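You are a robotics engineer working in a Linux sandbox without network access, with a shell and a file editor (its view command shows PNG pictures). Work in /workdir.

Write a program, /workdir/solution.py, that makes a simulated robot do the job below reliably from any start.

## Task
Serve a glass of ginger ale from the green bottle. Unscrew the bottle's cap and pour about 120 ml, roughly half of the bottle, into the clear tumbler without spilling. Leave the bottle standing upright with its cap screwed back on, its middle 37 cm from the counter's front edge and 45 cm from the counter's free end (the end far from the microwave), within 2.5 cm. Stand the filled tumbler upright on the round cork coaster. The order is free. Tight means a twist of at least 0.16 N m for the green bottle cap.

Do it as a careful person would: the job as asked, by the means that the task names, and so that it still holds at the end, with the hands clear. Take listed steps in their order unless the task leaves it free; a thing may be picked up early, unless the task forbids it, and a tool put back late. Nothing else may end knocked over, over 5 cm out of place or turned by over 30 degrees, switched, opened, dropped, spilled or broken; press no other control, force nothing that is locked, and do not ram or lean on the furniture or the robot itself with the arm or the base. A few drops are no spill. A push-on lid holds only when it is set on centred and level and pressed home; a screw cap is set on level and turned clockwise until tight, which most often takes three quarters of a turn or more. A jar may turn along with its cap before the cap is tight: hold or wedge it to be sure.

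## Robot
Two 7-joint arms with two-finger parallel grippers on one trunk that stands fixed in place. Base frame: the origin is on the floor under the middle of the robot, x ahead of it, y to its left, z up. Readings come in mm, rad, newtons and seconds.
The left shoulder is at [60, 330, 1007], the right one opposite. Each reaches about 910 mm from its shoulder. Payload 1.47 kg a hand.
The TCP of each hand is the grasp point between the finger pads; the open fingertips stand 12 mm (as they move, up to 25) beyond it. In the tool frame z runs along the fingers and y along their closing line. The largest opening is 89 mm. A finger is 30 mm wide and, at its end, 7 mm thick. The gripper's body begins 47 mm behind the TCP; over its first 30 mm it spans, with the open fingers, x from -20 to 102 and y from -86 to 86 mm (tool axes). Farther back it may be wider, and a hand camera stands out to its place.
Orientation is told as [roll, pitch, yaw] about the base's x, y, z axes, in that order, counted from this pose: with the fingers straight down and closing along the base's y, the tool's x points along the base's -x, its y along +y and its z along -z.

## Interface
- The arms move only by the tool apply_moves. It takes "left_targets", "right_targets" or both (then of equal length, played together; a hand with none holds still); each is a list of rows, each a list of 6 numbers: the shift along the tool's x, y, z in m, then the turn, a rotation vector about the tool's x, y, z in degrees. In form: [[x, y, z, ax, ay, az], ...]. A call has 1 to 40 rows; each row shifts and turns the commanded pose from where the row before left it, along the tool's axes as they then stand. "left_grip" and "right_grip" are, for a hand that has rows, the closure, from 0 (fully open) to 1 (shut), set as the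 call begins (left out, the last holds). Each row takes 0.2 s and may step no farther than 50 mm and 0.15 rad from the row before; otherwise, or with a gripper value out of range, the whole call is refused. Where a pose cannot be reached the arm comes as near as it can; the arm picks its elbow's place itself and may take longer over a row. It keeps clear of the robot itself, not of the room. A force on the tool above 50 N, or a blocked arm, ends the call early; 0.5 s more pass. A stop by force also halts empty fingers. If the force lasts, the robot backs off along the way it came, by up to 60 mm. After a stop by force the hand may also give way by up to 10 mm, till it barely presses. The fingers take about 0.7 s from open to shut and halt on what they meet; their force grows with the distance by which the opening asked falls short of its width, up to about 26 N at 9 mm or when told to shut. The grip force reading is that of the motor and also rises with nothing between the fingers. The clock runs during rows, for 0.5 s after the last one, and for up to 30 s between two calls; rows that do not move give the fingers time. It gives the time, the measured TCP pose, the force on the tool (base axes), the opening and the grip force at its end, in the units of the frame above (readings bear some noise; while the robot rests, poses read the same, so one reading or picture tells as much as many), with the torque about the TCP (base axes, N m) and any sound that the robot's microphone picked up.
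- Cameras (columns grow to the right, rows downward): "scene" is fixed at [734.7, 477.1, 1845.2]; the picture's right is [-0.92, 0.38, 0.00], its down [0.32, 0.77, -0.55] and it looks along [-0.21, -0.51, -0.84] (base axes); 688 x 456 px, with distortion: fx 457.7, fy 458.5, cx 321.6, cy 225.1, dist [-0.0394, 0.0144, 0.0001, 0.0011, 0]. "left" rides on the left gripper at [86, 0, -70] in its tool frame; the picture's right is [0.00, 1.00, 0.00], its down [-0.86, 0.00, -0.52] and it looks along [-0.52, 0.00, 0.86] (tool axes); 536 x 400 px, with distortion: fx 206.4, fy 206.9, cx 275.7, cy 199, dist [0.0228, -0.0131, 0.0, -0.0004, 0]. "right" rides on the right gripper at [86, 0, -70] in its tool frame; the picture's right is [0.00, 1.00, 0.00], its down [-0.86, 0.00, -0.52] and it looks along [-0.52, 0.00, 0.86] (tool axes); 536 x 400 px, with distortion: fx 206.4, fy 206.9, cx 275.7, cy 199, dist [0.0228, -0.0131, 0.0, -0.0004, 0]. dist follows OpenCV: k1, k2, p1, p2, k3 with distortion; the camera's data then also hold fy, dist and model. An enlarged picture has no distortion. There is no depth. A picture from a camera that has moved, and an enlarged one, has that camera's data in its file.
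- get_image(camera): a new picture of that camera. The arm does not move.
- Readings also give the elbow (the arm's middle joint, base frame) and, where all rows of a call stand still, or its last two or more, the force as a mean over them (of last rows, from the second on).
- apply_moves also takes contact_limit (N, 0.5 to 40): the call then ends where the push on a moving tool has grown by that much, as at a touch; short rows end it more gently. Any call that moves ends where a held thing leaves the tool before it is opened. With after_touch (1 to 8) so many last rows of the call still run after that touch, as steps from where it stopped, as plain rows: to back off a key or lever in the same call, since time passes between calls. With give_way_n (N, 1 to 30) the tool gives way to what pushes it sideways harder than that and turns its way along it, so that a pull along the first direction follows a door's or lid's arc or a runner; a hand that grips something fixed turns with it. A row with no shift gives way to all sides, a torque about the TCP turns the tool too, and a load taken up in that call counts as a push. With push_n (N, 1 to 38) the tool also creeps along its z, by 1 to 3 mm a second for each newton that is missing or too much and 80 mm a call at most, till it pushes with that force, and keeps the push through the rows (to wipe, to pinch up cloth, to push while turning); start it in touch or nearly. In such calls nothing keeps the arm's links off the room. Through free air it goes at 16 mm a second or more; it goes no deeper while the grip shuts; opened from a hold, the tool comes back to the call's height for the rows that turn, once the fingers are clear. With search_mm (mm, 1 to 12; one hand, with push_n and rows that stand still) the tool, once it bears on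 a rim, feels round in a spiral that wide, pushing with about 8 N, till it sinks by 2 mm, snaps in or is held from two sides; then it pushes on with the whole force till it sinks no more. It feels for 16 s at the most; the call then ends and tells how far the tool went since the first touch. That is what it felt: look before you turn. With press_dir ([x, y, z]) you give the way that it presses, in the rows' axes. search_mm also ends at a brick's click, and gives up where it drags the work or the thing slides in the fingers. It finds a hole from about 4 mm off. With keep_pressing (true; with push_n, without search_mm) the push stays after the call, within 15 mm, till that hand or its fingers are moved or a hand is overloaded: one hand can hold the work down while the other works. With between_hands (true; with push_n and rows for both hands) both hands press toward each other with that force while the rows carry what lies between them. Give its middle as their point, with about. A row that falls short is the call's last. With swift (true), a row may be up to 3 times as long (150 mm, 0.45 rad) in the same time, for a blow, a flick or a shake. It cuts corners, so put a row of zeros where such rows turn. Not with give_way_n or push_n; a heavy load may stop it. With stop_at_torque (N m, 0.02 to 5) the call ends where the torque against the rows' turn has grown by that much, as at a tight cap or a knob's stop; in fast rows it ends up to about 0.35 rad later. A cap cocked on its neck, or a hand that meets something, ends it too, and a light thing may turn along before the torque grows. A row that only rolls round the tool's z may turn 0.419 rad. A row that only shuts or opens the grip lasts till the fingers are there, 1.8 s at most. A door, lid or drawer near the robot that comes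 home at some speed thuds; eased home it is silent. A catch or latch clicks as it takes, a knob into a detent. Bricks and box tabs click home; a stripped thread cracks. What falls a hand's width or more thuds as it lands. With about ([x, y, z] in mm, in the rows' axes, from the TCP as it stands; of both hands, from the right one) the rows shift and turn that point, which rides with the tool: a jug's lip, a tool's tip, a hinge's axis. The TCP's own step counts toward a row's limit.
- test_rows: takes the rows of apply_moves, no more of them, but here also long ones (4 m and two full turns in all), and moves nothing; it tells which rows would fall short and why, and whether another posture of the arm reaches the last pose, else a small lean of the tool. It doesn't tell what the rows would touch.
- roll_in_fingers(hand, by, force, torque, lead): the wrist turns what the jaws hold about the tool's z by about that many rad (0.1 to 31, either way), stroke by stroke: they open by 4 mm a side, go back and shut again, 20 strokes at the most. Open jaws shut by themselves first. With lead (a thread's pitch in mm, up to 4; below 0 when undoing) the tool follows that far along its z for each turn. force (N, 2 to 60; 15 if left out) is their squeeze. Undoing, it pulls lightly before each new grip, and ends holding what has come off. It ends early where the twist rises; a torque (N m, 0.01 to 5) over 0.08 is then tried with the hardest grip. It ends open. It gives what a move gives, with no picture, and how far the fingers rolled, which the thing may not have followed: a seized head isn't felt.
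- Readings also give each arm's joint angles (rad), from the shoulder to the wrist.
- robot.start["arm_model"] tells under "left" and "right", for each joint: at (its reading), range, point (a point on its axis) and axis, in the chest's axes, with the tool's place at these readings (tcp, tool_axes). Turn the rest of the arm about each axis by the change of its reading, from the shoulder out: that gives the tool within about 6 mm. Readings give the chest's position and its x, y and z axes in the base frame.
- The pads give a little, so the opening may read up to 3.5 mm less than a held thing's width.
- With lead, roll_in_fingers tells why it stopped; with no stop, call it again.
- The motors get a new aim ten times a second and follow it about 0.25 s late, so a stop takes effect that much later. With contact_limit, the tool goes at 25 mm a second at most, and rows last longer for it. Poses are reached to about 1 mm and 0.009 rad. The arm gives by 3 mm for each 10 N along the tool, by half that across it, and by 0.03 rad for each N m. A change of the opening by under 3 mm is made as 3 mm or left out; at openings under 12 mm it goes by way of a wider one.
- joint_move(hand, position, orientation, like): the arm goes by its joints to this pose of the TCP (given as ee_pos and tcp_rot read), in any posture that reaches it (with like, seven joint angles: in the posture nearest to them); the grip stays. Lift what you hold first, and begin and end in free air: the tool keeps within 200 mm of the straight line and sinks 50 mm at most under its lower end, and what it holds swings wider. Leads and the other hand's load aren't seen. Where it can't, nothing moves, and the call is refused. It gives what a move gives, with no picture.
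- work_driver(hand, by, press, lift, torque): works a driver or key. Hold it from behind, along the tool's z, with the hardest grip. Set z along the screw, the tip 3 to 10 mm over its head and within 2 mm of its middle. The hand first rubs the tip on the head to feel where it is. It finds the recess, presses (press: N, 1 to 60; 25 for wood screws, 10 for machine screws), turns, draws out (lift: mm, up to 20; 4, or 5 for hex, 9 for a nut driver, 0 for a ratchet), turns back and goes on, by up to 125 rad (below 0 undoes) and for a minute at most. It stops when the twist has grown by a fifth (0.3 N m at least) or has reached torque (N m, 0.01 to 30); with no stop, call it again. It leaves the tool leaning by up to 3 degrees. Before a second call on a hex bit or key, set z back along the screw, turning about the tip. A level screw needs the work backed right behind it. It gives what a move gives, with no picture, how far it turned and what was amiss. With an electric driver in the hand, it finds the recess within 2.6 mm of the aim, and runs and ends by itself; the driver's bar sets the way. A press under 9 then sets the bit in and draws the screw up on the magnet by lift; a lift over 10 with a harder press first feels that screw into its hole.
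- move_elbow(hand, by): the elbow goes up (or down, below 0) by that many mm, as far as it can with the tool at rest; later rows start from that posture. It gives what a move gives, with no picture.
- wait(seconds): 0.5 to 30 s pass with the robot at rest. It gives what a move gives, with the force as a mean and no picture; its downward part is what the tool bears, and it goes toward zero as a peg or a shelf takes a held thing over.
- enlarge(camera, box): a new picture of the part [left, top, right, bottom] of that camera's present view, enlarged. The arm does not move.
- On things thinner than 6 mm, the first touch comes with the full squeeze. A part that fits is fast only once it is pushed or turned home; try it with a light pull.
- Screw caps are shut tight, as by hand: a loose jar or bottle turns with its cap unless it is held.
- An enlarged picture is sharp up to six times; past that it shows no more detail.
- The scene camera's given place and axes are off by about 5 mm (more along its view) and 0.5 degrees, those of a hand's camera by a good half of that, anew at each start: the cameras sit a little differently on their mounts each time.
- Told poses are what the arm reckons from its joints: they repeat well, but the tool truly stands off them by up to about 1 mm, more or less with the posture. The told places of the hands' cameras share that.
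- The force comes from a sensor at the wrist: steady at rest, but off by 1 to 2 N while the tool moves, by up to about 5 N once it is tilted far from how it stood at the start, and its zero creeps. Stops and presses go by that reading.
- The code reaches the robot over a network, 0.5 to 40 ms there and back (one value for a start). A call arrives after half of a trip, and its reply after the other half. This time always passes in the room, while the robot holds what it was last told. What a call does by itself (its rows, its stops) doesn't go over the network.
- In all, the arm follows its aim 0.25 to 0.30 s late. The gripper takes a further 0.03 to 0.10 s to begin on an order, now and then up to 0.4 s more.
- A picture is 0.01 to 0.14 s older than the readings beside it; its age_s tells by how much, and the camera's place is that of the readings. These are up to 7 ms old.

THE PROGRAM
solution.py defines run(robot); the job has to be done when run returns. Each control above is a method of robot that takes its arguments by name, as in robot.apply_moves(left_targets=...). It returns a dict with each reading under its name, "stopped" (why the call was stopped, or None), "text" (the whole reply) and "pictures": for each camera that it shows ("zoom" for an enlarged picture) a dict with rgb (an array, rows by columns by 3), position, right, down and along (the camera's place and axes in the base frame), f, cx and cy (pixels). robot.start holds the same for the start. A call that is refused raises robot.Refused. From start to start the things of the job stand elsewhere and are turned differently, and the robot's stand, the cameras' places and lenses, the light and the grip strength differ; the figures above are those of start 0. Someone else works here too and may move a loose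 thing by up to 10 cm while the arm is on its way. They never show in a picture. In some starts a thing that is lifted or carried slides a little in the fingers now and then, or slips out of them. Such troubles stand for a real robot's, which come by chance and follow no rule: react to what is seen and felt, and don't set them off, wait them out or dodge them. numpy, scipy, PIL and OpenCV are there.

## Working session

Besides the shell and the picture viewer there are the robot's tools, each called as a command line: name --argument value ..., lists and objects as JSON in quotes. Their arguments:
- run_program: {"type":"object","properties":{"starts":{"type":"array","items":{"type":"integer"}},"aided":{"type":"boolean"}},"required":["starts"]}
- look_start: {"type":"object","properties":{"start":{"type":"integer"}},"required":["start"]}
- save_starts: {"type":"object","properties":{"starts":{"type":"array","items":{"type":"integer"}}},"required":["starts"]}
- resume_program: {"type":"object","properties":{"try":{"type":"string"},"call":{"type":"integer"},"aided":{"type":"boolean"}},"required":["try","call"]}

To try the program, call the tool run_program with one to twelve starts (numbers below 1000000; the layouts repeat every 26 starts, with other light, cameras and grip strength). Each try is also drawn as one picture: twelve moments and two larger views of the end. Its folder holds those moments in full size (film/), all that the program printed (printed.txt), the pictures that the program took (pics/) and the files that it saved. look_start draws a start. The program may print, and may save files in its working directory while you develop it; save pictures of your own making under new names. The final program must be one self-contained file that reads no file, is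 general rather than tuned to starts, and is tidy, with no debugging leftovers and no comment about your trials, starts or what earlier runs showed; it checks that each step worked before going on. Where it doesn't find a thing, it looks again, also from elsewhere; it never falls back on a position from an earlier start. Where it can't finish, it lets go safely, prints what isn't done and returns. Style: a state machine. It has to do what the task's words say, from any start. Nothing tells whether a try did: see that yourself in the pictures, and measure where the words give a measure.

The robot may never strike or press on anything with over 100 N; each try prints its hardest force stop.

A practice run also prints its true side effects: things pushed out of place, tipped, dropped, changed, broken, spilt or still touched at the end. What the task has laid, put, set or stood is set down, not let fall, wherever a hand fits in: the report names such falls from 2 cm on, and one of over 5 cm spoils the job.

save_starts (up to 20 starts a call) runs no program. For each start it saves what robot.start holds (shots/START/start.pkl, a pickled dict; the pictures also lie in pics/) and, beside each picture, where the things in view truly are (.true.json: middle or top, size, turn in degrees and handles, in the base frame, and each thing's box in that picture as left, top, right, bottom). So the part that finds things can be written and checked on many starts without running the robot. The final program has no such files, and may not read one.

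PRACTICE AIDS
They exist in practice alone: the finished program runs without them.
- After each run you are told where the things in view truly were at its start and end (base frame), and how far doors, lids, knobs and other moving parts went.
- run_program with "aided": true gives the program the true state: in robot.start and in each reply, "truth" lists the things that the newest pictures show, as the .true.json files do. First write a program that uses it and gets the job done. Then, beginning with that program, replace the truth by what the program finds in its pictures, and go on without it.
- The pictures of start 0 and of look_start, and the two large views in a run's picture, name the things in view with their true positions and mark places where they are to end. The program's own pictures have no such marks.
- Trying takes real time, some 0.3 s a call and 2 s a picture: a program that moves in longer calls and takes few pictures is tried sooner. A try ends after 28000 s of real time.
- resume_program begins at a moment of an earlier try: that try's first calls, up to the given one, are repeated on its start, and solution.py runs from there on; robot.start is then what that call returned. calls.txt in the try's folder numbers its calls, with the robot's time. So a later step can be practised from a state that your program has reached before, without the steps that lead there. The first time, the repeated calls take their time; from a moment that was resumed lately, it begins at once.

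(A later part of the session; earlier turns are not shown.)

```bash
cd /workdir/dev; cat src/e_job.py; cat devlog.py; cat mk.sh mkres.py lg.sh vs.py
```

```text
# ---------------------------------------------------------------------------- the job

THINGS = ("bottle", "coaster", "tumbler")
EXTENTS = {**SIZES, "coaster": (COASTER_R, COASTER_H)}

# Poses (place, yaw, pitch) from which the left hand looks at the counter; the right one's mirror them.
LOOKOUTS = [((400, 260, 1220), -90, 90), ((480, 220, 1190), 0, 90), ((600, 240, 1180), 0, 48)]


def hull(name, foot, reach):
    """Points round the space that a thing takes up within reach of this foot."""
    radius, height = EXTENTS[name]
    ring = foot + circle(radius + reach, 16)
    return np.vstack([ring, ring + height * UP])


class Job:
    """The state machine.  Each state is a method that returns the next state, or None at the end."""

    def __init__(self, robot):
        self.body = Body(robot)
        self.planner = Planner(self.body.arms)
        self.world = None
        self.held = {}              # hand: (name, grip) of the bottle or tumbler in it
        self.cap_off = False        # the cap is in the capper's fingers
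        self.cap_tight = True
        self.poured = 0.0
        self.served = False
        self.site = None            # where the tumbler is to be filled
        self.errand = None          # (name, target, way) of the next thing to carry
        self.serving = None
        self.setbacks = 0

    def run(self):
        state = self.survey
        while state:
            try:
                state = state()
            except Trouble as trouble:
                print(f"{state.__name__}: {trouble}")
                self.setbacks += 1
                if state == self.give_up:
                    break
                state = self.recover if self.setbacks <= 14 else self.give_up
        for line in self.left_undone():
            print("Not done:", line)

    def left_undone(self):
        if not self.served:
            yield f"the pour ({self.poured:.0f} ml are in the tumbler)"
        if self.cap_off or not self.cap_tight:
            yield "the cap is not tight on the bottle"
        if not self.world or not self.in_place("bottle"):
            yield "the bottle is not at its place"
        if not self.world or not self.in_place("tumbler"):
            yield "the tumbler is not on the coaster"

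    def home(self, name):
        """Where a thing is to end."""
        return self.world.goal if name == "bottle" else self.world.feet["coaster"] + COASTER_H * UP

    def in_place(self, name):
        return norm(self.world.feet[name] - self.home(name)) < 13

    # ------------------------------------------------------------------------ looking

    def sight(self, name, camera, near, reach):
        """Where a thing stands, if an enlarged picture shows it within reach of near."""
        view = self.body.zoom(camera, hull(name, near, reach))
        low, high = near[:2] - reach, near[:2] + reach + 1
        foot, score = find_thing(name, [view], low, high, near[2], not self.cap_off)[0]
        if score >= 1 and name == "tumbler" and self.world:
            z = self.world.top + COASTER_H * (norm((foot - self.world.feet["coaster"])[:2]) < 45)
            if abs(z - foot[2]) > 1:
                foot, score = find_thing(name, [view], foot[:2] - 20, foot[:2] + 20, z)[0]
        return foot if score >= 1 else None

    def cameras_on(self, name, near):
        """The cameras that have a thing's place in view, the best first."""
        points = hull(name, near, 0)
        views = [self.body.outlook(camera) for camera in self.body.mounts]
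        rated = [(view.shows(points) - norm(view.place - near) / 3000, view.camera) for view in views]
        return [camera for rating, camera in sorted(rated, reverse=True) if rating > 0.2]

    def confirm(self, name, hand, tolerance=15.0):
        """Looks at a thing with a hand's camera; it has to stand about where it was."""
        was = self.world.feet[name]
        foot = self.sight(name, hand, was, 25)
        if foot is None:
            foot = self.sight(name, hand, was, 120)
        if foot is None:
            raise Trouble(f"the {name} does not show where it stood")
        self.world.feet[name] = foot
        if norm(foot - was) > tolerance:
            raise Trouble(f"the {name} has moved by {norm(foot - was):.0f} mm")
        return foot

    def find_again(self, name):
        """Looks for a thing near its last place, and then all over the counter."""
        for reach in (25, 120):
            for camera in self.cameras_on(name, self.world.feet[name])[:2]:
                foot = self.sight(name, camera, self.world.feet[name], reach)
                if foot is not None:
                    return foot
        return self.search(name, self.tour(), self.world.corner)

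    def tour(self):
        """Pictures of the counter from the lookouts of both hands."""
        body, views = self.body, []
        hands = [hand for hand in HANDS if hand not in self.held]
        for hand in hands:
            self.rise(hand)
            body.go(hand, self.planner.posture(hand, *LOOKOUTS[0]))
        for k, (place, yaw, pitch) in enumerate(LOOKOUTS):
            rows = {hand: body.rows(hand, [Leg(np.multiply(place, (1, SIDE[hand], 1)),
                                               aim(SIDE[hand] * yaw, pitch))], 48, 0.145)
                    for hand in hands}
            if k and hands:
                count = max(map(len, rows.values()))
                body.call("apply_moves", **{hand + "_targets": (some + [[0.0] * 6] * count)[:count]
                                            for hand, some in rows.items()})
            views += [body.look(hand) for hand in hands]
        return views

    def search(self, name, views, corner):
        """Finds a thing anywhere on the counter, and makes sure of it in enlarged pictures."""
        low, high = corner[:2] + 15, np.array([corner[0] + COUNTER_DEPTH - 20, 620.0])
        found = find_thing(name, views, low, high, corner[2], not self.cap_off)
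        if name != "tumbler" and found[0][1] >= 1:
            return found[0][0]
        guesses = [(foot, 25) for foot, _ in found]
        guesses += [(spot.astype(float), 110) for spot in
                    plan_grid(np.maximum(low, (0, -600)) + 100, high - (150, 0), 200, corner[2]).reshape(-1, 3)]
        for near, reach in guesses:
            for camera in self.cameras_on(name, near)[:2 if reach < 50 else 1]:
                foot = self.sight(name, camera, near, reach)
                if foot is not None:
                    return foot
        raise Trouble(f"the {name} is not to be found")

    # ------------------------------------------------------------------------ handling

    def rise(self, hand):
        """Takes a hand up into free air."""
        top = self.world.top if self.world else COUNTER_HEIGHT
        short = top + FREE_H - self.body.pose(hand)[0][2]
        if short > 10:
            self.body.move(hand, [self.body.shifted(hand, short * UP)])

    def park(self, hand):
        self.rise(hand)
        self.body.go(hand, self.planner.parked[hand])

    def swing_in(self, hand, posture):
        """Takes the working arm to a posture, with the other one out of its way."""
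        self.park(OTHER[hand])
        if not self.planner.swing_cost(self.world, hand, self.body.posture(hand), posture) < 5:
            self.park(hand)
        self.body.go(hand, posture)

    def take(self, name, way):
        """Reaches for a thing, looking at it on the way, and grips it."""
        body, hand = self.body, way.hand
        self.swing_in(hand, way.posture)
        for k in (1, 2):
            leg = reach_legs(self.world, name, self.confirm(name, hand), way.grip, way.first)[k]
            body.move(hand, [leg], step=45.0 if k == 1 else 20.0)
        self.held[hand] = (name, way.grip)
        body.grip(hand, 0.0)
        self.check_hold(hand)

    def check_hold(self, hand):
        name, grip = self.held[hand]
        if abs(self.body.width(hand) - grip.width) > 4:
            raise Trouble(f"the {name} is not in the {hand} hand as it should be")

    def carry(self, hand, legs):
        self.body.move(hand, legs, step=28.0, swing=0.1)
        self.check_hold(hand)

    def set_down(self, hand, foot):
        """Lowers what a hand holds till it stands at the foot."""
        name, grip = self.held[hand]
        leg = Leg(foot + (grip.height - 6) * UP, self.body.pose(hand)[1])
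        stopped = self.body.play(hand, self.body.rows(hand, [leg], 3.5, 0.1), contact_limit=3.5)
        self.world.feet[name] = at(self.body.pose(hand)[0], foot[2])
        if not stopped:
            raise Trouble(f"the {name} has not touched down")

    def let_go(self, hand):
        """Opens a hand and draws it back from the thing and up."""
        self.body.grip(hand, OPENING)
        self.held.pop(hand, None)
        self.body.move(hand, [self.body.shifted(hand, -STANDOFF * self.body.pose(hand)[1][:, 2])], 30.0)

    # ------------------------------------------------------------------------ states

    def survey(self):
        """Finds the counter's corner, the clutter and the things."""
        views = list(self.body.first_views.values()) + self.tour()
        if self.setbacks:
            views.append(self.body.look("scene"))
        top = calibrate(views, self.body.mounts)
        grid, agreement = bare_top(views, top)
        corner = find_corner(views, grid, agreement)
        feet = {name: self.search(name, views, corner) for name in THINGS}
        self.world = World(corner, find_clutter(views, grid, agreement, corner), feet)
        return self.decide

    def send(self, name, target):
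        """Plans to carry a thing to the target, if need be by way of another spot."""
        limits = ((HOLDER,), [BODY_GRIP] if name == "bottle" else None) if self.cap_off else ()
        way = self.planner.transfer(self.world, name, target, *limits)
        if way:
            self.errand = (name, target, way)
            return True
        spots = self.world.free_spots(name, (480, -200), (720, 300), 80)
        foot = self.world.feet[name]
        spots = spots[(norm(spots - foot) > 90) & (norm(spots - target) > 90)]
        for spot in spots[np.argsort(norm(spots - foot) + norm(spots - target))[:6]]:
            if self.planner.transfer(self.world.supposing(**{name: spot}), name, target, *limits):
                way = self.planner.transfer(self.world, name, spot, *limits)
                if way:
                    self.errand = (name, spot, way)
                    return True
        return False

    def decide(self):
        """Chooses the next step from how things stand."""
        world = self.world
        if self.served and self.cap_tight:
            astray = [name for name in ("tumbler", "bottle") if not self.in_place(name)]
            if not astray:
                return self.inspect
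            if any(self.send(name, self.home(name)) for name in astray):
                return self.transfer
            raise Trouble(f"there is no way to move the {astray[0]}")
        if not self.served and (self.site is None or norm(self.site - world.feet["tumbler"]) > 15):
            self.site = next((site for site in self.planner.sites(world)
                              if norm(site - world.feet["tumbler"]) < 15
                              or self.send("tumbler", site)), None)
            if self.site is None:
                raise Trouble("there is no place to fill the tumbler at")
            if norm(self.site - world.feet["tumbler"]) >= 15:
                return self.transfer
        self.serving = self.planner.serving(world)
        if not self.serving:
            self.site = None
            raise Trouble("there is no way to open the bottle and pour")
        if norm(self.serving.station - world.feet["bottle"]) < 1:
            return self.hold
        if not self.send("bottle", self.serving.station):
            raise Trouble("there is no way to fetch the bottle")
        return self.transfer

    def transfer(self):
        """Carries a thing low over the counter and stands it at its target."""
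        name, target, way = self.errand
        hand, on_coaster = way.hand, target[2] > self.world.top + 1
        self.take(name, way)
        stops = [(self.world.feet[name], way.first), (way.via, (way.first + way.last) / 2),
                 (target, way.last)]
        legs = carry_legs(name, way.grip, stops)
        self.carry(hand, legs[:1])
        self.body.look(hand)
        self.carry(hand, legs[1:-1])
        if on_coaster:
            target = self.confirm("coaster", hand) + COASTER_H * UP
            self.carry(hand, carry_legs(name, way.grip, [(target, way.last)])[:1])
        else:
            self.body.look(hand)
        self.set_down(hand, target)
        self.let_go(hand)
        self.confirm(name, hand)
        self.rise(hand)
        return self.decide

    def hold(self):
        """The holder grips the bottle where it is to be opened."""
        self.take("bottle", self.serving)
        return self.uncap if not self.cap_off else self.recap if self.served else self.pour

    def over_neck(self, outline, side):
        """Brings the capper over the bottle's neck, and finds the neck's middle.

        Two pictures, half a turn apart, cancel what is amiss with the camera's mount.
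        """
        body, foot = self.body, self.world.feet["bottle"]
        yaw = bearing(foot - body.arms[CAPPER].shoulder) + 90 * side
        body.move(CAPPER, [cap_leg(foot, h, yaw) for h in (FREE_H + 10, CAP_LOOK_H)],
                  **({} if self.cap_off else {CAPPER + "_grip": 1 - CAP_OPENING / OPENING}))
        found = []
        for k in range(2):
            if k:
                body.roll(CAPPER, side * np.pi)
            view = body.zoom(CAPPER, foot + np.vstack([circle(24, 8) + h * UP for h in (125, 200)]))
            shift, score = best_offset(edge_score([view], "glow", outline, foot), 7, 0.1)
            print("neck", shift, score)
            found.append(foot + shift)
        return np.mean(found, 0), yaw - 180 * side

    def uncap(self):
        """The capper unscrews the cap and keeps it."""
        body = self.body
        foot, yaw = self.over_neck(disc_outline(CAP_R - 0.3, CAP_TOP), 1)
        self.world.feet["bottle"] = foot
        body.move(CAPPER, [cap_leg(foot, h, yaw) for h in (CAP_LOOK_H - 10, CAP_GRIP_H)], 15.0)
        if abs(body.grip(CAPPER, 0.0) - 2 * CAP_R) > 3:
            raise Trouble("the cap is not between the fingers")
        body.zoom(CAPPER, foot + np.vstack([circle(24, 8) + h * UP for h in (125, 165)]))
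        self.cap_tight = False
        text = body.call("roll_in_fingers", hand=CAPPER, by=-24.0, force=40.0, lead=-THREAD_PITCH)["text"]
        if "come off" not in text:
            raise Trouble("the cap has not come off")
        self.cap_off = True
        body.move(CAPPER, [body.shifted(CAPPER, 15 * UP)], 8.0)
        self.park(CAPPER)
        return self.recap if self.served else self.pour

    def pour(self):
        body, plan = self.body, self.serving
        foot = self.world.feet["bottle"]
        body.look(HOLDER)
        lifted = carry_legs("bottle", BODY_GRIP, [(foot, plan.first)])[:1]
        self.carry(HOLDER, lifted)
        self.carry(HOLDER, [pour_leg(self.world.feet["tumbler"], plan.yaw, 0)])
        body.look(HOLDER)
        tumbler = self.confirm("tumbler", HOLDER)
        self.carry(HOLDER, [pour_leg(tumbler, plan.yaw, tilt) for tilt in (22, 35)])
        body.look(HOLDER)
        self.carry(HOLDER, [pour_leg(tumbler, plan.yaw, tilt) for tilt in (22, 0)])
        self.served = True
        self.carry(HOLDER, lifted)
        self.set_down(HOLDER, foot)
        body.grip(HOLDER, 70.0)
        body.move(HOLDER, [Leg(foot + BODY_GRIP.height * UP, aim(plan.first, BODY_GRIP.pitch))])
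        body.grip(HOLDER, 0.0)
        body.look(HOLDER)
        return self.recap

    def recap(self):
        body = self.body
        foot, yaw = self.over_neck(disc_outline(RING_R, RING_TOP - 1), -1)
        body.move(CAPPER, [cap_leg(foot, h, yaw) for h in (CAP_LOOK_H - 10, CAP_GRIP_H + 17)], 15.0)
        body.look(HOLDER)
        body.play(CAPPER, [[0.0] * 6] * 2, push_n=8.0, search_mm=4.0)
        body.look(HOLDER)
        body.play(CAPPER, [[0.0] * 5 + [15.0]] * 10, push_n=5.0)
        body.look(HOLDER)
        body.call("roll_in_fingers", hand=CAPPER, by=18.0, force=40.0, lead=THREAD_PITCH, torque=0.3)
        self.cap_off, self.cap_tight = False, True
        body.grip(CAPPER, CAP_OPENING)
        self.rise(CAPPER)
        body.look(HOLDER)
        body.grip(CAPPER, OPENING)
        self.park(CAPPER)
        self.let_go(HOLDER)
        self.confirm("bottle", HOLDER)
        self.rise(HOLDER)
        return self.decide

    def inspect(self):
        """With the hands clear, looks at everything once more."""
        for hand in HANDS:
            self.park(hand)
        for name in THINGS:
            self.world.feet[name] = self.find_again(name)
        return None if self.in_place("bottle") and self.in_place("tumbler") else self.decide

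    def make_safe(self):
        """Stands down what the hands hold, and takes them into free air."""
        body = self.body
        for hand in list(self.held):
            name, grip = self.held[hand]
            place = body.pose(hand)[0]
            if abs(body.width(hand) - grip.width) < 4:
                leg = body.shifted(hand, (self.world.top + grip.height - 6 - place[2]) * UP)
                body.play(hand, body.rows(hand, [leg], 3.5, 0.1), contact_limit=3.5)
            self.world.feet[name] = at(place, self.world.top)
            self.let_go(hand)
        for hand in HANDS:
            self.rise(hand)

    def recover(self):
        """After a setback: lets go safely and looks where everything is."""
        if not self.world:
            return self.survey
        self.make_safe()
        for name in THINGS:
            self.world.feet[name] = self.find_again(name)
        return self.decide

    def give_up(self):
        self.make_safe()


def run(robot):
    Job(robot).run()


# ---- dev logging
import pickle as _pk, traceback as _tb
np.set_printoptions(precision=2, suppress=True, linewidth=200)
_L = open('log.txt', 'w'); _N = [0]; _TR = {}; _T0 = time.time(); _pr = print
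def print(*a):
    _pr(*a, file=_L); _L.flush()
def say(*a):
    print(*a); _pr(*a)
_call = Body.call
def _c(self, control, **kw):
    t = time.time(); _N[0] += 1
    self.now = {k: v for k, v in self.now.items() if 'mean force' not in k and k != 'truth'}
    brief = {k: (len(v) if k.endswith('targets') else (np.round(v, 2).tolist() if isinstance(v, (list, float)) else v)) for k, v in kw.items() if k not in ('position', 'orientation')}
    try: r = _call(self, control, **kw)
    except Trouble as e:
        print('#%d' % _N[0], control, brief, 'REFUSED', e); raise
    hs = [h for h in HANDS if h+'_targets' in kw or kw.get('hand') == h] or (list(HANDS) if control == 'wait' else [])
    extra = [l for l in r['text'].split('\n') if not l.startswith(('left_', 'right_', 'chest', 'clock', 'truth')) and l.strip() and 'picture' not in l[:40]]
    print('#%d t=%.1f (%.0fs)' % (_N[0], r['clock'], time.time()-t), control, brief, *['| %s p%s w%.1f F%s T%s q%s' % (h[0], r[h+'_ee_pos'], r[h+'_width'], r.get(h+'_mean force', r[h+'_ft_force']), r[h+'_ft_torque'], np.round(r[h+'_joint angles'], 2).tolist()) for h in hs], 'STOP %s' % r['stopped'] if r['stopped'] else '', [e[:260] for e in extra] if extra and control not in ('enlarge', 'get_image') else '')
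    for th in r.get('truth') or []:
        if any(w in th['name'] for w in ('green', 'tumbler', 'coaster')) and 'centre' in th:
            c = np.array(th['centre'])
            if th['name'] not in _TR or norm(c-_TR[th['name']]) > 1.2: print('      truth', th['name'], c, {k: v for k, v in th.items() if k not in ('name', 'centre', 'box', 'size', 'turn')} or '')
            _TR[th['name']] = c
    return r
Body.call = _c
_view = Body.view
def _v(self, camera, picture):
    v = _view(self, camera, picture)
    d = {k: x for k, x in picture.items() if k != 'rgb'}
    _pk.dump(dict(camera=camera, picture=d, png=cv2.imencode('.jpg', v.rgb[:, :, ::-1], [1, 97])[1], mount=v.mount.copy(), clear=cv2.imencode('.png', np.clip(v.free/8, 0, 255).astype(np.uint8))[1], truth=dict(_TR), state={k: x for k, x in self.now.items() if k not in ('pictures', 'text')}), open('v%03d_%s.pkl' % (_N[0], camera), 'wb'))
    return v
Body.view = _v
_ft = find_thing
def find_thing(name, views, *a):
    r = _ft(name, views, *a); print('      find', name, len(views), [(f.round(1).tolist(), round(float(s), 2)) for f, s in r]); return r
def _wrap(n):
    f = getattr(Job, n)
    def g(self):
        print('=====', n)
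        def plain(v):
            if isinstance(v, World): return ('W', {k: x for k, x in vars(v).items()})
            if isinstance(v, Grip): return ('G', tuple(v))
            if isinstance(v, types.SimpleNamespace): return ('S', {k: plain(x) for k, x in vars(v).items()})
            if isinstance(v, dict): return ('D', {k: plain(x) for k, x in v.items()})
            if isinstance(v, tuple): return ('T', [plain(x) for x in v])
            return ('V', v)
        if n in ('hold', 'uncap', 'pour', 'recap', 'transfer'):
            _pk.dump((n, {k: plain(v) for k, v in vars(self).items() if k not in ('body', 'planner')}, self.body.mounts, {c: (v.rgb.shape, v.focal, v.middle, v.dist, v.told_place, v.told_axes) for c, v in self.body.first_views.items()}, self.body.first_poses), open('job%03d.pkl' % _N[0], 'wb'))
        try: r = f(self)
        except Trouble as e:
            _pr('#%d' % _N[0], n, 'TROUBLE', e); raise
        if n == 'decide': print('   errand', self.errand, '\n   serving', self.serving)
        if n == 'survey': print('   corner', self.world.corner, self.body.mounts)
        if n in STOP_AFTER: return None
        return r
    g.__name__ = n; setattr(Job, n, g)
STOP_AFTER = ()
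for _n in ('survey', 'decide', 'transfer', 'hold', 'uncap', 'pour', 'recap', 'inspect', 'recover', 'give_up'): _wrap(_n)
RESUME = None
def restore(robot):
    import base64, zlib
    snap, st, call = _pk.loads(zlib.decompress(base64.b85decode(RESUME))); _N[0] = call
    n, state, mounts = _pk.loads(snap)[:3]
    st['pictures'] = {c: {**p, 'rgb': np.zeros(p['rgb'], np.uint8)} for c, p in st['pictures'].items()}
    j = Job(types.SimpleNamespace(start=st)); j.body.robot = robot
    j.body.now = {**st, **robot.start}
    for c in mounts: j.body.mounts[c][:] = mounts[c]
    def back(p):
        k, v = p
        if k == 'W':
            w = World.__new__(World); vars(w).update(v); return w
        if k == 'G': return Grip(*v)
        if k == 'S': return types.SimpleNamespace(**{a: back(x) for a, x in v.items()})
        if k == 'D': return {a: back(x) for a, x in v.items()}
        if k == 'T': return tuple(back(x) for x in v)
        return v
    vars(j).update({k: back(v) for k, v in state.items()})
    j.body.call('wait', seconds=0.5)
    return j, n
def experiment(j, n):
    j.survey = getattr(j, n); j.run()
def run(robot):
    if RESUME: j, n = restore(robot)
    else:
        j = Job(robot)
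        _pk.dump({**robot.start, 'pictures': {c: {**p, 'rgb': p['rgb'].shape} for c, p in robot.start['pictures'].items()}}, open('start.pkl', 'wb'))
    try: experiment(j, n) if RESUME else j.run()
    except Exception: say(_tb.format_exc()[-900:])
    _pr('end t=%.0f real=%.0f calls=%d setbacks=%d' % (j.body.now['clock'], time.time()-_T0, _N[0], j.setbacks), list(j.left_undone()))
#!/bin/bash
cat "$@" > /workdir/solution.py; python3 -m py_compile /workdir/solution.py && echo ok
#!/usr/bin/env python3
# mkres.py run call [extra.py ...]: dev build that resumes from a job snapshot
import sys,pickle,base64,zlib,glob,re,subprocess,numpy as np,os
run,call=sys.argv[1],int(sys.argv[2])
d='/workdir/runs/'+run
snap=open(d+'/job%03d.pkl'%call,'rb').read()
s=int(re.search(r'start(\d+)',run)[1])
if os.path.exists(d+'/start.pkl'): st=pickle.load(open(d+'/start.pkl','rb'))
else:
    st=pickle.load(open('/workdir/shots/%d/start.pkl'%s,'rb'))
    st['pictures']={c:{**p,'rgb':p['rgb'].shape} for c,p in st['pictures'].items()}
blob=base64.b85encode(zlib.compress(pickle.dumps((snap,st,call)))).decode()
open('/tmp/res.py','w').write('\nRESUME = %r\n'%blob)
subprocess.run(['./mk.sh']+sorted(glob.glob('src/*.py'))+['devlog.py','/tmp/res.py']+sys.argv[3:])
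#!/bin/bash
# compact log: lg.sh run from to
python3 - "$@" <<'P'
import sys,re
a=int(sys.argv[2]) if len(sys.argv)>2 else 0; b=int(sys.argv[3]) if len(sys.argv)>3 else 9999; n=0
for l in open('/workdir/runs/'+sys.argv[1]+'/log.txt'):
    m=re.match(r'#(\d+)',l)
    if m: n=int(m[1])
    if not a<=n<=b: continue
    l=re.sub(r"\"(left|right) joints allow[^\"]*(\"|$),? ?","",l); l=re.sub(r"; the commanded pose now[^[]*","",l); l=l.replace(" []","")
    l=re.sub(r"'(left|right)_targets'",'n',l); l=re.sub(r", 'like': \[[^]]*\]","",l); l=re.sub(r" q\[[^]]*\]","",l); l=l.replace('apply_moves ','').replace("'","").replace(', ',',')
    l=re.sub(r"\{yaw: ([-\d.]+),tilt: ([\d.]+),foot_top_z: (\[.*\])\}",r"yaw \1 tilt \2 \3",l); l=re.sub(r",box: \[.*\]","",l); l=re.sub(r' +',' ',l)
    if l.startswith((' errand',' serving',' 2.',' -')) : continue
    print(l.rstrip()[:330])
P
#!/usr/bin/env python3
# vs.py cols run:num ...  -> contact sheet of logged views
import sys,glob,pickle,cv2,numpy as np
cols=int(sys.argv[1]); ims=[]; run=None
for a in sys.argv[2:]:
    if ':' in a: run,a=a.split(':')
    for f in sorted(glob.glob('/workdir/runs/%s/v%03d*.pkl'%(run,int(a)))):
        d=pickle.load(open(f,'rb')); im=cv2.imdecode(d['png'],1)
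        W=1600//cols if cols>2 else 800
        im=cv2.resize(im,(W,W*3//4),interpolation=cv2.INTER_AREA)
        cv2.putText(im,run+' '+f.split('/')[-1][:-4],(5,18),0,0.55,(0,0,255),2); ims.append(im)
while len(ims)%cols: ims.append(np.zeros_like(ims[0]))
cv2.imwrite('/workdir/my/a.png',np.vstack([np.hstack(ims[i:i+cols]) for i in range(0,len(ims),cols)]))
```

```bash
cd /workdir/dev; cat x1.py; cat x2.py; cat x3.py; cat load.py; cat t_lev.py; ./lg.sh 009_start5 40 100 | head -120
```

```text
def experiment(j, n):
    b, w, plan = j.body, j.world, j.serving
    L = 'left'
    spot = np.array([430., 420., w.top])
    ax = b.pose(L)[1]
    b.move(L, [Leg(spot + 150*UP, ax), Leg(spot + 36*UP, ax)])
    b.play(L, b.rows(L, [Leg(spot + 20*UP, ax)], 3, 0.1), contact_limit=3.0)
    b.grip(L, OPENING); j.rise(L)
    T = w.feet['tumbler']; g = Grip(62., 30., 79., 0)
    arm = b.arms[L]
    yaws = np.repeat([-70., -80., -90., -100.], 4); seeds = np.tile(SEEDS, (4, 1))
    legs = reach_legs(w, 'tumbler', T, g, yaws)
    others = b.arms['right'].balls(b.posture('right')[None])[0]
    q, c = enter(arm, seeds, legs[0], w, others)
    _, c = rehearse(arm, q, c, legs[1:], w, others)
    k, tot = j.planner.pick(w, L, q, c); say('left', yaws[k], tot, c)
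    j.park(L); b.go(L, q[k])
    legs = reach_legs(w, 'tumbler', T, g, yaws[k])
    b.move(L, legs[1:], 25.0); b.grip(L, 0.0)
    b.move(L, [b.shifted(L, 6*UP)])
    T = T + 6*UP
    foot = w.feet['bottle']
    j.carry(HOLDER, carry_legs("bottle", BODY_GRIP, [(foot, plan.first)])[:1])
    j.carry(HOLDER, [pour_leg(T, plan.yaw, 0)])
    b.look(HOLDER); b.look(L)
    j.carry(HOLDER, [pour_leg(T, plan.yaw, t) for t in (22, 45, 60)])
    def weigh(th):
        r = b.call('wait', seconds=0.5)
        say('W', th, r['clock'], r['left_mean force'][2], r['right_mean force'][2], r['right_ft_torque'])
        return r['left_mean force'][2]
    f0 = np.mean([weigh(60), weigh(60), weigh(60)])
    for th, cnt in ((68, 2), (74, 4), (80, 7), (86, 7), (92, 5)):
        b.play(HOLDER, b.rows(HOLDER, [pour_leg(T, plan.yaw, th)], 28, 0.15)); say('M', th, b.now['clock'], b.now['left_ft_force'][2])
        for i in range(cnt):
            f = weigh(th)
            if i == 1: b.look(HOLDER); b.zoom(L, hull('tumbler', T, 10))
            if f0 - f > 1.25: break
        if f0 - f > 1.25: break
    b.play(HOLDER, b.rows(HOLDER, [pour_leg(T, plan.yaw, t) for t in (80, 60)], 28, 0.15)); say('M', 60, b.now['clock'])
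    for i in range(4): weigh(60)
    j.carry(HOLDER, [pour_leg(T, plan.yaw, t) for t in (45, 22, 0)])
    weigh(0)
    b.play(L, b.rows(L, [b.shifted(L, -12*UP)], 3, 0.1), contact_limit=3.5)
    T = T - 6*UP
    j.let_go(L)
    for c in ('left', 'right', 'scene'): b.zoom(c, hull('tumbler', T, 10))
    b.call('wait', seconds=15)
    for c in ('left', 'right', 'scene'): b.zoom(c, hull('tumbler', T, 10))

def run(robot):
    j = Job(robot); b = j.body
    j.survey(); w = j.world; foot = w.feet['bottle']
    best = None
    for hand in HANDS:
        arm, others = b.arms[hand], j.planner.others[hand]
        c = choices(seed=SEEDS, slant=-SIDE[hand]*np.arange(0, 120, 15), back=[0, 80, 160])
        yaw = bearing(foot - arm.shoulder) + c.slant
        legs = reach_legs(w, 'bottle', foot - c.back[:, None]*heading(yaw), BODY_GRIP, yaw)
        q, cost = enter(arm, c.seed, legs[0], w, others)
        _, cost = rehearse(arm, q, cost + c.back/20, legs[1:2], w, others)
        k, tot = j.planner.pick(w, hand, q, cost)
        if np.isfinite(tot) and (best is None or tot < best[0]): best = (tot, hand, q[k], Leg(legs[1].place[k], legs[1].axes[k]))
    if not best: return say('no way')
    _, hand, q, leg = best
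    j.swing_in(hand, q); b.move(hand, [leg])
    b.zoom(hand, hull('bottle', foot, 25))
    b.zoom(hand, foot + np.vstack([circle(32, 8) + h*UP for h in (80, 140)]))
    say('ok', hand, _N[0])

def experiment(j, n):
    b, w, plan = j.body, j.world, j.serving
    H = HOLDER
    foot = w.feet['bottle']
    b.call('wait', seconds=0.5)
    lifted = carry_legs("bottle", BODY_GRIP, [(foot, plan.first)])[:1]
    j.carry(H, lifted)
    b.call('wait', seconds=0.5)
    for legs in ([pour_leg(w.feet['tumbler'], plan.yaw, 0)], lifted, [pour_leg(w.feet['tumbler'], plan.yaw, 0)]):
        for k in range(3):
            stop = b.play(H, b.rows(H, legs, 28, 0.1), contact_limit=1.8)
            r = b.call('wait', seconds=0.5); b.look(H)
            say(stop, r['right_ee_pos'], r['right_mean force'], r['right_width'], _TR['green bottle'])
            if not stop: break
import glob,pickle,json,os,sys,numpy as np
def build(parts):
    src=''.join(open(f).read() for f in sorted(glob.glob('/workdir/dev/src/*.py')) if os.path.basename(f)[0] in parts)
    open('/tmp/built.py','w').write(src); g={'__name__':'built'}; exec(compile(src,'/tmp/built.py','exec'),g); return {k:v for k,v in g.items() if not k.startswith('__')}
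np.set_printoptions(precision=2,suppress=True,linewidth=170)
def truth(s):
    T={}
    for c in ['scene','left','right']:
        for t in json.load(open(f'/workdir/shots/{s%26}/pics/000_{c}.true.json'))['things']: T.setdefault(t['name'],t)
    c=T['counter top']['top']
    return dict(bottle=np.array(T['green bottle']['centre'][:2]),tumbler=np.array(T['tumbler']['centre'][:2]),coaster=np.array(T['coaster']['centre'][:2]),corner=np.array([c[0]-355,c[1]-670]))
import cv2
def logged(G,run,n):
    f=glob.glob('/workdir/runs/%s/v%03d*.pkl'%(run,n))[0]; d=pickle.load(open(f,'rb'))
    v=G['View'](d['camera'],{**d['picture'],'rgb':cv2.imdecode(d['png'],1)[:,:,::-1]},d['mount'])
    v.old_clear=cv2.imdecode(d['clear'],0); v.truth=d['truth']; v.state=d['state']; return v
import types
_B={}
def masked(G,run,n):
    v=logged(G,run,n); s=v.state
    if 'arm_model' not in s: s={**pickle.load(open('/workdir/shots/0/start.pkl','rb')),**s}
    b=G['Body'].__new__(G['Body']); b.now=s
    b.arms={h:G['Arm'](s['arm_model'][h],s['chest position'],s['chest axes']) for h in G['HANDS']}
    v.mask(b.solids(v.camera)); v.body=b; return v
def finds(name,pat='0*'):
    import re
    for f in sorted(glob.glob('/workdir/runs/%s/log.txt'%pat)):
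        n=0; run=f.split('/')[-2]
        for l in open(f):
            m=re.match(r'#(\d+)',l)
            if m: n=int(m[1])
            if l.strip().startswith('find %s 1 '%name): yield run,n,eval(l.strip().split(' ',3)[3])
from load import *
G=build('abc'); globals().update(G)
ims=[]
for s in [1,3,4,6,7,8,9,11,26,28,31,39]:
    run='011_start%d'%s; n=max(int(os.path.basename(f)[1:4]) for f in glob.glob('/workdir/runs/%s/v*.pkl'%run))
    v=logged(G,run,n); foot=at(v.truth['green bottle'],925)
    h=np.arange(150,70,-0.2); r=np.interp(h,*BOTTLE_OUTLINE.T)-0.5
    a=bearing(v.place-foot)+np.linspace(-60,60,260)
    P=foot+h[:,None,None]*UP+r[:,None,None]*heading(a)[None]
    im=v.sample(v.rgb,P)[0][:,:,::-1]; im=np.clip(im*1.5,0,255).astype(np.uint8).copy()
    for t in range(80,150,10): cv2.putText(im,str(t),(0,int((150-t)*5)+4),0,0.35,(255,255,255)); im[int((150-t)*5),22:28]=255
    cv2.putText(im,'%d d%.0f'%(s,norm(v.place-foot)),(100,15),0,0.5,(0,0,255),2)
    ims.append(im)
cv2.imwrite('/workdir/my/a.png',np.vstack([np.hstack(ims[:6]),np.hstack(ims[6:])]))
#40 t=71.9 (17s) {n: 22} | r p[428.8,89.2,1104.8] w29.6 F[0.4,0.6,-1.9] T[-0.03,0.07,-0.07]
 truth green bottle [ 431. 90. 1025.] yaw 163.0 tilt 1 [950.0,1100.0]
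 truth green bottle cap [ 430. 89. 1096.] yaw 163.0 tilt 1 [1088.0,1103.0]
#41 t=71.9 (3s) get_image {camera: right}
#42 t=74.6 (14s) {n: 10,contact_limit: 3.5} | r p[429.2,90.6,1079.3] w29.6 F[0.2,0.8,0.6] T[-0.02,0.11,-0.06] STOP stopped in row 10 (right hand): the force on the tool changed by as much as was asked["stopped in row 10 (right hand): the force on the tool changed by as much as was asked
 truth green bottle [ 431. 91. 1000.] yaw 163.0 tilt 1 [925.0,1075.0]
 truth green bottle cap [ 431. 90. 1070.] yaw 163.0 tilt 1 [1063.0,1078.0]
#43 t=76.2 (6s) {n: 1,right_grip: 0.0} | r p[429.4,90.1,1079.4] w88.4 F[0.01,0.49,0.67] T[0.01,0.11,-0.02]
 truth green bottle [431. 92. 999.] yaw 163.0 tilt 0 [925.0,1074.0]
 truth green bottle cap [ 431. 92. 1070.] yaw 163.0 tilt 0 [1062.0,1077.0]
#44 t=77.3 (3s) {n: 3} | r p[358.4,103.7,1112.8] w88.4 F[0.1,0.2,0.2] T[0.0,0.04,-0.01]
#45 t=77.3 (2s) enlarge {camera: right}
 find bottle 1 [([431.0,91.6,924.0],1.33)]
#46 t=78.2 (3s) {n: 1} | r p[358.3,103.6,1149.4] w88.4 F[0.1,0.3,0.1] T[-0.02,0.01,-0.02]
===== decide
===== hold
#47 t=81.0 (7s) joint_move {hand: left} | l p[349.8,520.2,1214.8] w88.8 F[-0.3,-0.1,-0.3] T[0.0,-0.04,-0.01]
#48 t=83.6 (9s) joint_move {hand: right} | r p[349.6,-520.3,1214.8] w88.4 F[-0.1,0.1,0.1] T[-0.01,-0.01,-0.01]
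#49 t=86.9 (11s) joint_move {hand: right} | r p[428.7,12.5,1149.4] w88.4 F[0.3,0.1,0.3] T[-0.08,0.02,0.01]
#50 t=86.9 (2s) enlarge {camera: right}
 find bottle 1 [([433.0,91.4,924.0],1.18)]
#51 t=88.4 (5s) {n: 4} | r p[431.4,12.1,991.8] w88.4 F[0.4,0.0,-0.2] T[0.0,0.02,0.0]
#52 t=88.4 (3s) enlarge {camera: right}
 find bottle 1 [([432.2,89.6,924.0],1.31)]
#53 t=89.9 (5s) {n: 4} | r p[433.1,90.1,985.0] w88.4 F[0.6,0.0,0.4] T[-0.1,0.03,0.04]
#54 t=91.6 (7s) {n: 1,right_grip: 1.0} | r p[432.4,89.6,985.2] w51.6 F[0.34,0.31,0.44] T[-0.1,0.0,0.04]
 truth green bottle [ 432. 92. 1000.] yaw 162.0 tilt 0 [925.0,1074.0]
 truth green bottle cap [ 433. 92. 1070.] yaw 162.0 tilt 0 [1062.0,1078.0]
===== uncap
#55 t=94.4 (12s) {n: 11,left_grip: 0.48} | l p[432.7,88.8,1135.0] w46.0 F[-0.1,0.2,-0.8] T[-0.02,-0.01,-0.01]
#56 t=94.4 (2s) enlarge {camera: left}
neck [1.14 2.26 0. ] 0.13753988957428845
#57 t=96.8 (10s) {n: 8} | l p[432.3,88.7,1135.3] w46.0 F[-0.4,0.3,-0.2] T[-0.04,-0.06,0.0]
#58 t=96.8 (3s) enlarge {camera: left}
neck [1.14 4.1 0. ] 0.5478872967263062
#59 t=98.3 (5s) {n: 4} | l p[433.0,93.2,1088.7] w46.0 F[0.0,0.1,-0.4] T[-0.02,0.01,-0.01]
#60 t=100.3 (7s) {n: 1,left_grip: 1.0} | l p[433.6,93.5,1087.8] w30.0 F[0.16,-0.14,-0.51] T[-0.01,-0.03,0.0]
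#61 t=100.3 (2s) enlarge {camera: left}
#62 t=162.5 (241s) roll_in_fingers {hand: left,by: -24.0,force: 40.0,lead: -3.0} | l p[432.4,91.4,1098.6] w30.0 F[-0.2,-0.3,-0.7] T[0.03,-0.02,0.0] STOP it has come off its thread and is still held [fingers rolled: -13.806,strokes: 6,stopped: it has come off its thread and is still held]
 truth green bottle cap [ 432. 91. 1081.] yaw -126.0 tilt 0 [1074.0,1089.0]
#63 t=163.5 (6s) {n: 2} | l p[432.2,91.4,1114.0] w30.0 F[0.1,0.0,-0.7] T[0.0,0.02,-0.02]
 truth green bottle cap [ 432. 91. 1097.] yaw -126.0 tilt 0 [1089.0,1104.0]
#64 t=164.3 (4s) {n: 1} | l p[432.0,92.1,1149.3] w30.0 F[0.0,0.1,-1.1] T[-0.01,0.0,0.0]
 truth green bottle cap [ 432. 92. 1132.] yaw -126.0 tilt 0 [1124.0,1140.0]
#65 t=167.9 (19s) joint_move {hand: left} | l p[349.9,520.0,1214.7] w30.0 F[0.0,-0.2,-0.5] T[0.02,0.01,-0.01]
 truth green bottle cap [ 350. 520. 1197.] yaw 137.0 tilt 0 [1190.0,1205.0]
===== pour
#66 t=167.9 (2s) get_image {camera: right}
#67 t=168.9 (5s) {n: 1} | r p[432.9,93.0,1011.6] w51.6 F[0.1,0.6,-1.4] T[-0.15,0.02,-0.03]
 truth green bottle [ 433. 95. 1026.] yaw 162.0 tilt 0 [951.0,1101.0]
#68 t=170.1 (6s) {n: 3} | r p[414.4,164.5,1017.1] w51.6 F[0.6,0.2,-1.9] T[-0.1,0.02,0.04]
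 truth green bottle [ 414. 167. 1032.] yaw 170.0 tilt 0 [957.0,1106.0]
#69 t=170.1 (2s) get_image {camera: right}
#70 t=170.1 (2s) enlarge {camera: right}
 find tumbler 1 [([524.3,176.9,930.4],1.58),([502.8,191.7,930.4],0.36),([518.1,202.6,930.4],0.3)]
#71 t=172.3 (9s) {n: 7} | r p[423.4,165.8,1027.8] w51.6 F[0.5,0.6,-2.0] T[-0.1,0.01,0.05]
 truth green bottle [ 431. 169. 1040.] yaw 167.0 tilt 35 [960.0,1120.0]
#72 t=172.3 (4s) get_image {camera: right}
#73 t=174.4 (10s) {n: 7} | r p[412.1,164.9,1017.3] w51.6 F[0.8,0.2,-1.9] T[-0.09,0.01,0.07]
 truth green bottle [ 412. 167. 1032.] yaw 170.0 tilt 0 [957.0,1106.0]
#74 t=175.6 (6s) {n: 3} | r p[433.0,93.0,1012.3] w51.6 F[0.6,0.5,-1.6] T[-0.16,0.03,0.03]
 truth green bottle [ 433. 95. 1027.] yaw 163.0 tilt 0 [952.0,1101.0]
#75 t=178.2 (11s) {n: 10,contact_limit: 3.5} | r p[433.6,93.1,985.2] w51.6 F[0.6,0.5,0.0] T[-0.14,-0.01,0.03] STOP stopped in row 10 (right hand): the force on the tool changed by as much as was asked["stopped in row 10 (right hand): the force on the tool changed by as much as was asked
 truth green bottle [ 434. 95. 1000.] yaw 163.0 tilt 0 [925.0,1074.0]
#76 t=179.2 (6s) {n: 1,right_grip: 0.21} | r p[433.6,93.0,985.2] w70.0 F[0.46,0.32,0.49] T[-0.11,0.02,0.02]
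 truth green bottle [433. 95. 999.] yaw 163.0 tilt 0 [925.0,1074.0]
#77 t=180.0 (3s) {n: 1} | r p[433.6,93.1,985.2] w70.0 F[0.5,0.3,0.4] T[-0.11,0.02,0.03]
#78 t=181.7 (8s) {n: 1,right_grip: 1.0} | r p[433.1,92.8,985.2] w51.1 F[0.96,0.42,0.47] T[-0.1,0.03,0.1]
#79 t=181.7 (3s) get_image {camera: right}
===== recap
#80 t=186.6 (22s) {n: 21} | l p[433.7,92.5,1134.7] w30.0 F[0.2,0.0,-0.3] T[0.02,0.05,-0.02]
 truth green bottle cap [ 434. 93. 1117.] yaw -16.0 tilt 0 [1110.0,1125.0]
#81 t=186.6 (2s) enlarge {camera: left}
neck [-0.44 4.3 0. ] 0.47361371204966585
#82 t=188.9 (11s) {n: 8} | l p[433.6,92.7,1133.6] w30.0 F[0.0,-0.2,-0.6] T[0.02,0.0,-0.01]
 truth green bottle cap [ 433. 93. 1116.] yaw 164.0 tilt 0 [1109.0,1124.0]
#83 t=188.9 (2s) enlarge {camera: left}
neck [0.86 2.1 0. ] 0.4340980296785182
#84 t=190.2 (6s) {n: 3} | l p[433.8,96.9,1105.0] w30.0 F[0.4,-0.4,-0.6] T[0.05,0.07,0.0]
 truth green bottle cap [ 434. 97. 1088.] yaw 164.0 tilt 1 [1080.0,1096.0]
#85 t=190.2 (2s) get_image {camera: right}
#86 t=196.4 (30s) {n: 2,push_n: 8.0,search_mm: 4.0} | l p[433.0,95.0,1093.3] w30.0 F[-0.34,0.49,6.0] T[-0.01,-0.05,-0.02] STOP stopped in row 2 (left hand): it sank and bears again,or is held from two sides; the commanded pose is now the measured one [the left tool went since the first touch: [-1.0,-1.8,-5.5],stopped in row 2 (l
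 truth green bottle cap [ 433. 95. 1076.] yaw 164.0 tilt 0 [1068.0,1084.0]
#87 t=196.4 (3s) get_image {camera: right}
#88 t=199.1 (14s) {n: 10,push_n: 5.0} | l p[433.6,94.8,1092.1] w30.0 F[-1.1,0.1,4.2] T[0.1,-0.12,0.02]
#89 t=199.1 (2s) get_image {camera: right}
#90 t=250.5 (180s) roll_in_fingers {hand: left,by: 18.0,force: 40.0,lead: 3.0,torque: 0.3} | l p[433.1,95.3,1088.6] w45.2 F[-0.24,-0.4,-0.91] T[0.05,-0.01,-0.01] STOP the twist at the wrist rose to the torque asked for [fingers rolled: 9.844,strokes: 6,stopped: the twist at the wrist rose to the torque asked for]
 truth green bottle cap [ 433. 95. 1070.] yaw 164.0 tilt 0 [1063.0,1078.0]
#91 t=251.3 (4s) {n: 1,left_grip: 0.48} | l p[433.1,95.3,1088.6] w45.2 F[-0.05,-0.3,-0.91] T[0.05,-0.02,0.0]
#92 t=252.3 (3s) {n: 2} | l p[432.9,95.2,1148.6] w45.2 F[0.0,-0.6,-1.3] T[0.1,0.01,-0.01]
#93 t=252.3 (2s) get_image {camera: right}
#94 t=253.6 (4s) {n: 1,left_grip: 0.0} | l p[432.7,95.2,1149.3] w88.8 F[-0.02,-0.48,-0.72] T[0.12,0.0,-0.02]
#95 t=256.3 (9s) joint_move {hand: left} | l p[350.5,519.3,1214.6] w88.8 F[-0.1,-0.2,-0.5] T[0.03,-0.01,-0.01]
#96 t=257.5 (4s) {n: 1,right_grip: 0.0} | r p[432.7,92.6,985.1] w88.8 F[0.5,0.57,0.13] T[-0.03,0.02,0.07]
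#97 t=258.6 (4s) {n: 3} | r p[430.0,12.7,992.1] w88.8 F[0.7,0.3,0.3] T[-0.06,0.03,0.07]
#98 t=258.6 (2s) enlarge {camera: right}
 find bottle 1 [([434.0,92.5,924.0],1.44)]
#99 t=260.2 (5s) {n: 4} | r p[430.9,12.4,1149.5] w88.8 F[0.6,0.4,-0.1] T[-0.02,0.02,0.04]
===== decide
===== transfer
#100 t=262.7 (7s) joint_move {hand: left} | l p[350.6,520.3,1214.7] w88.8 F[-0.3,-0.3,-0.8] T[0.06,-0.05,0.0]
```

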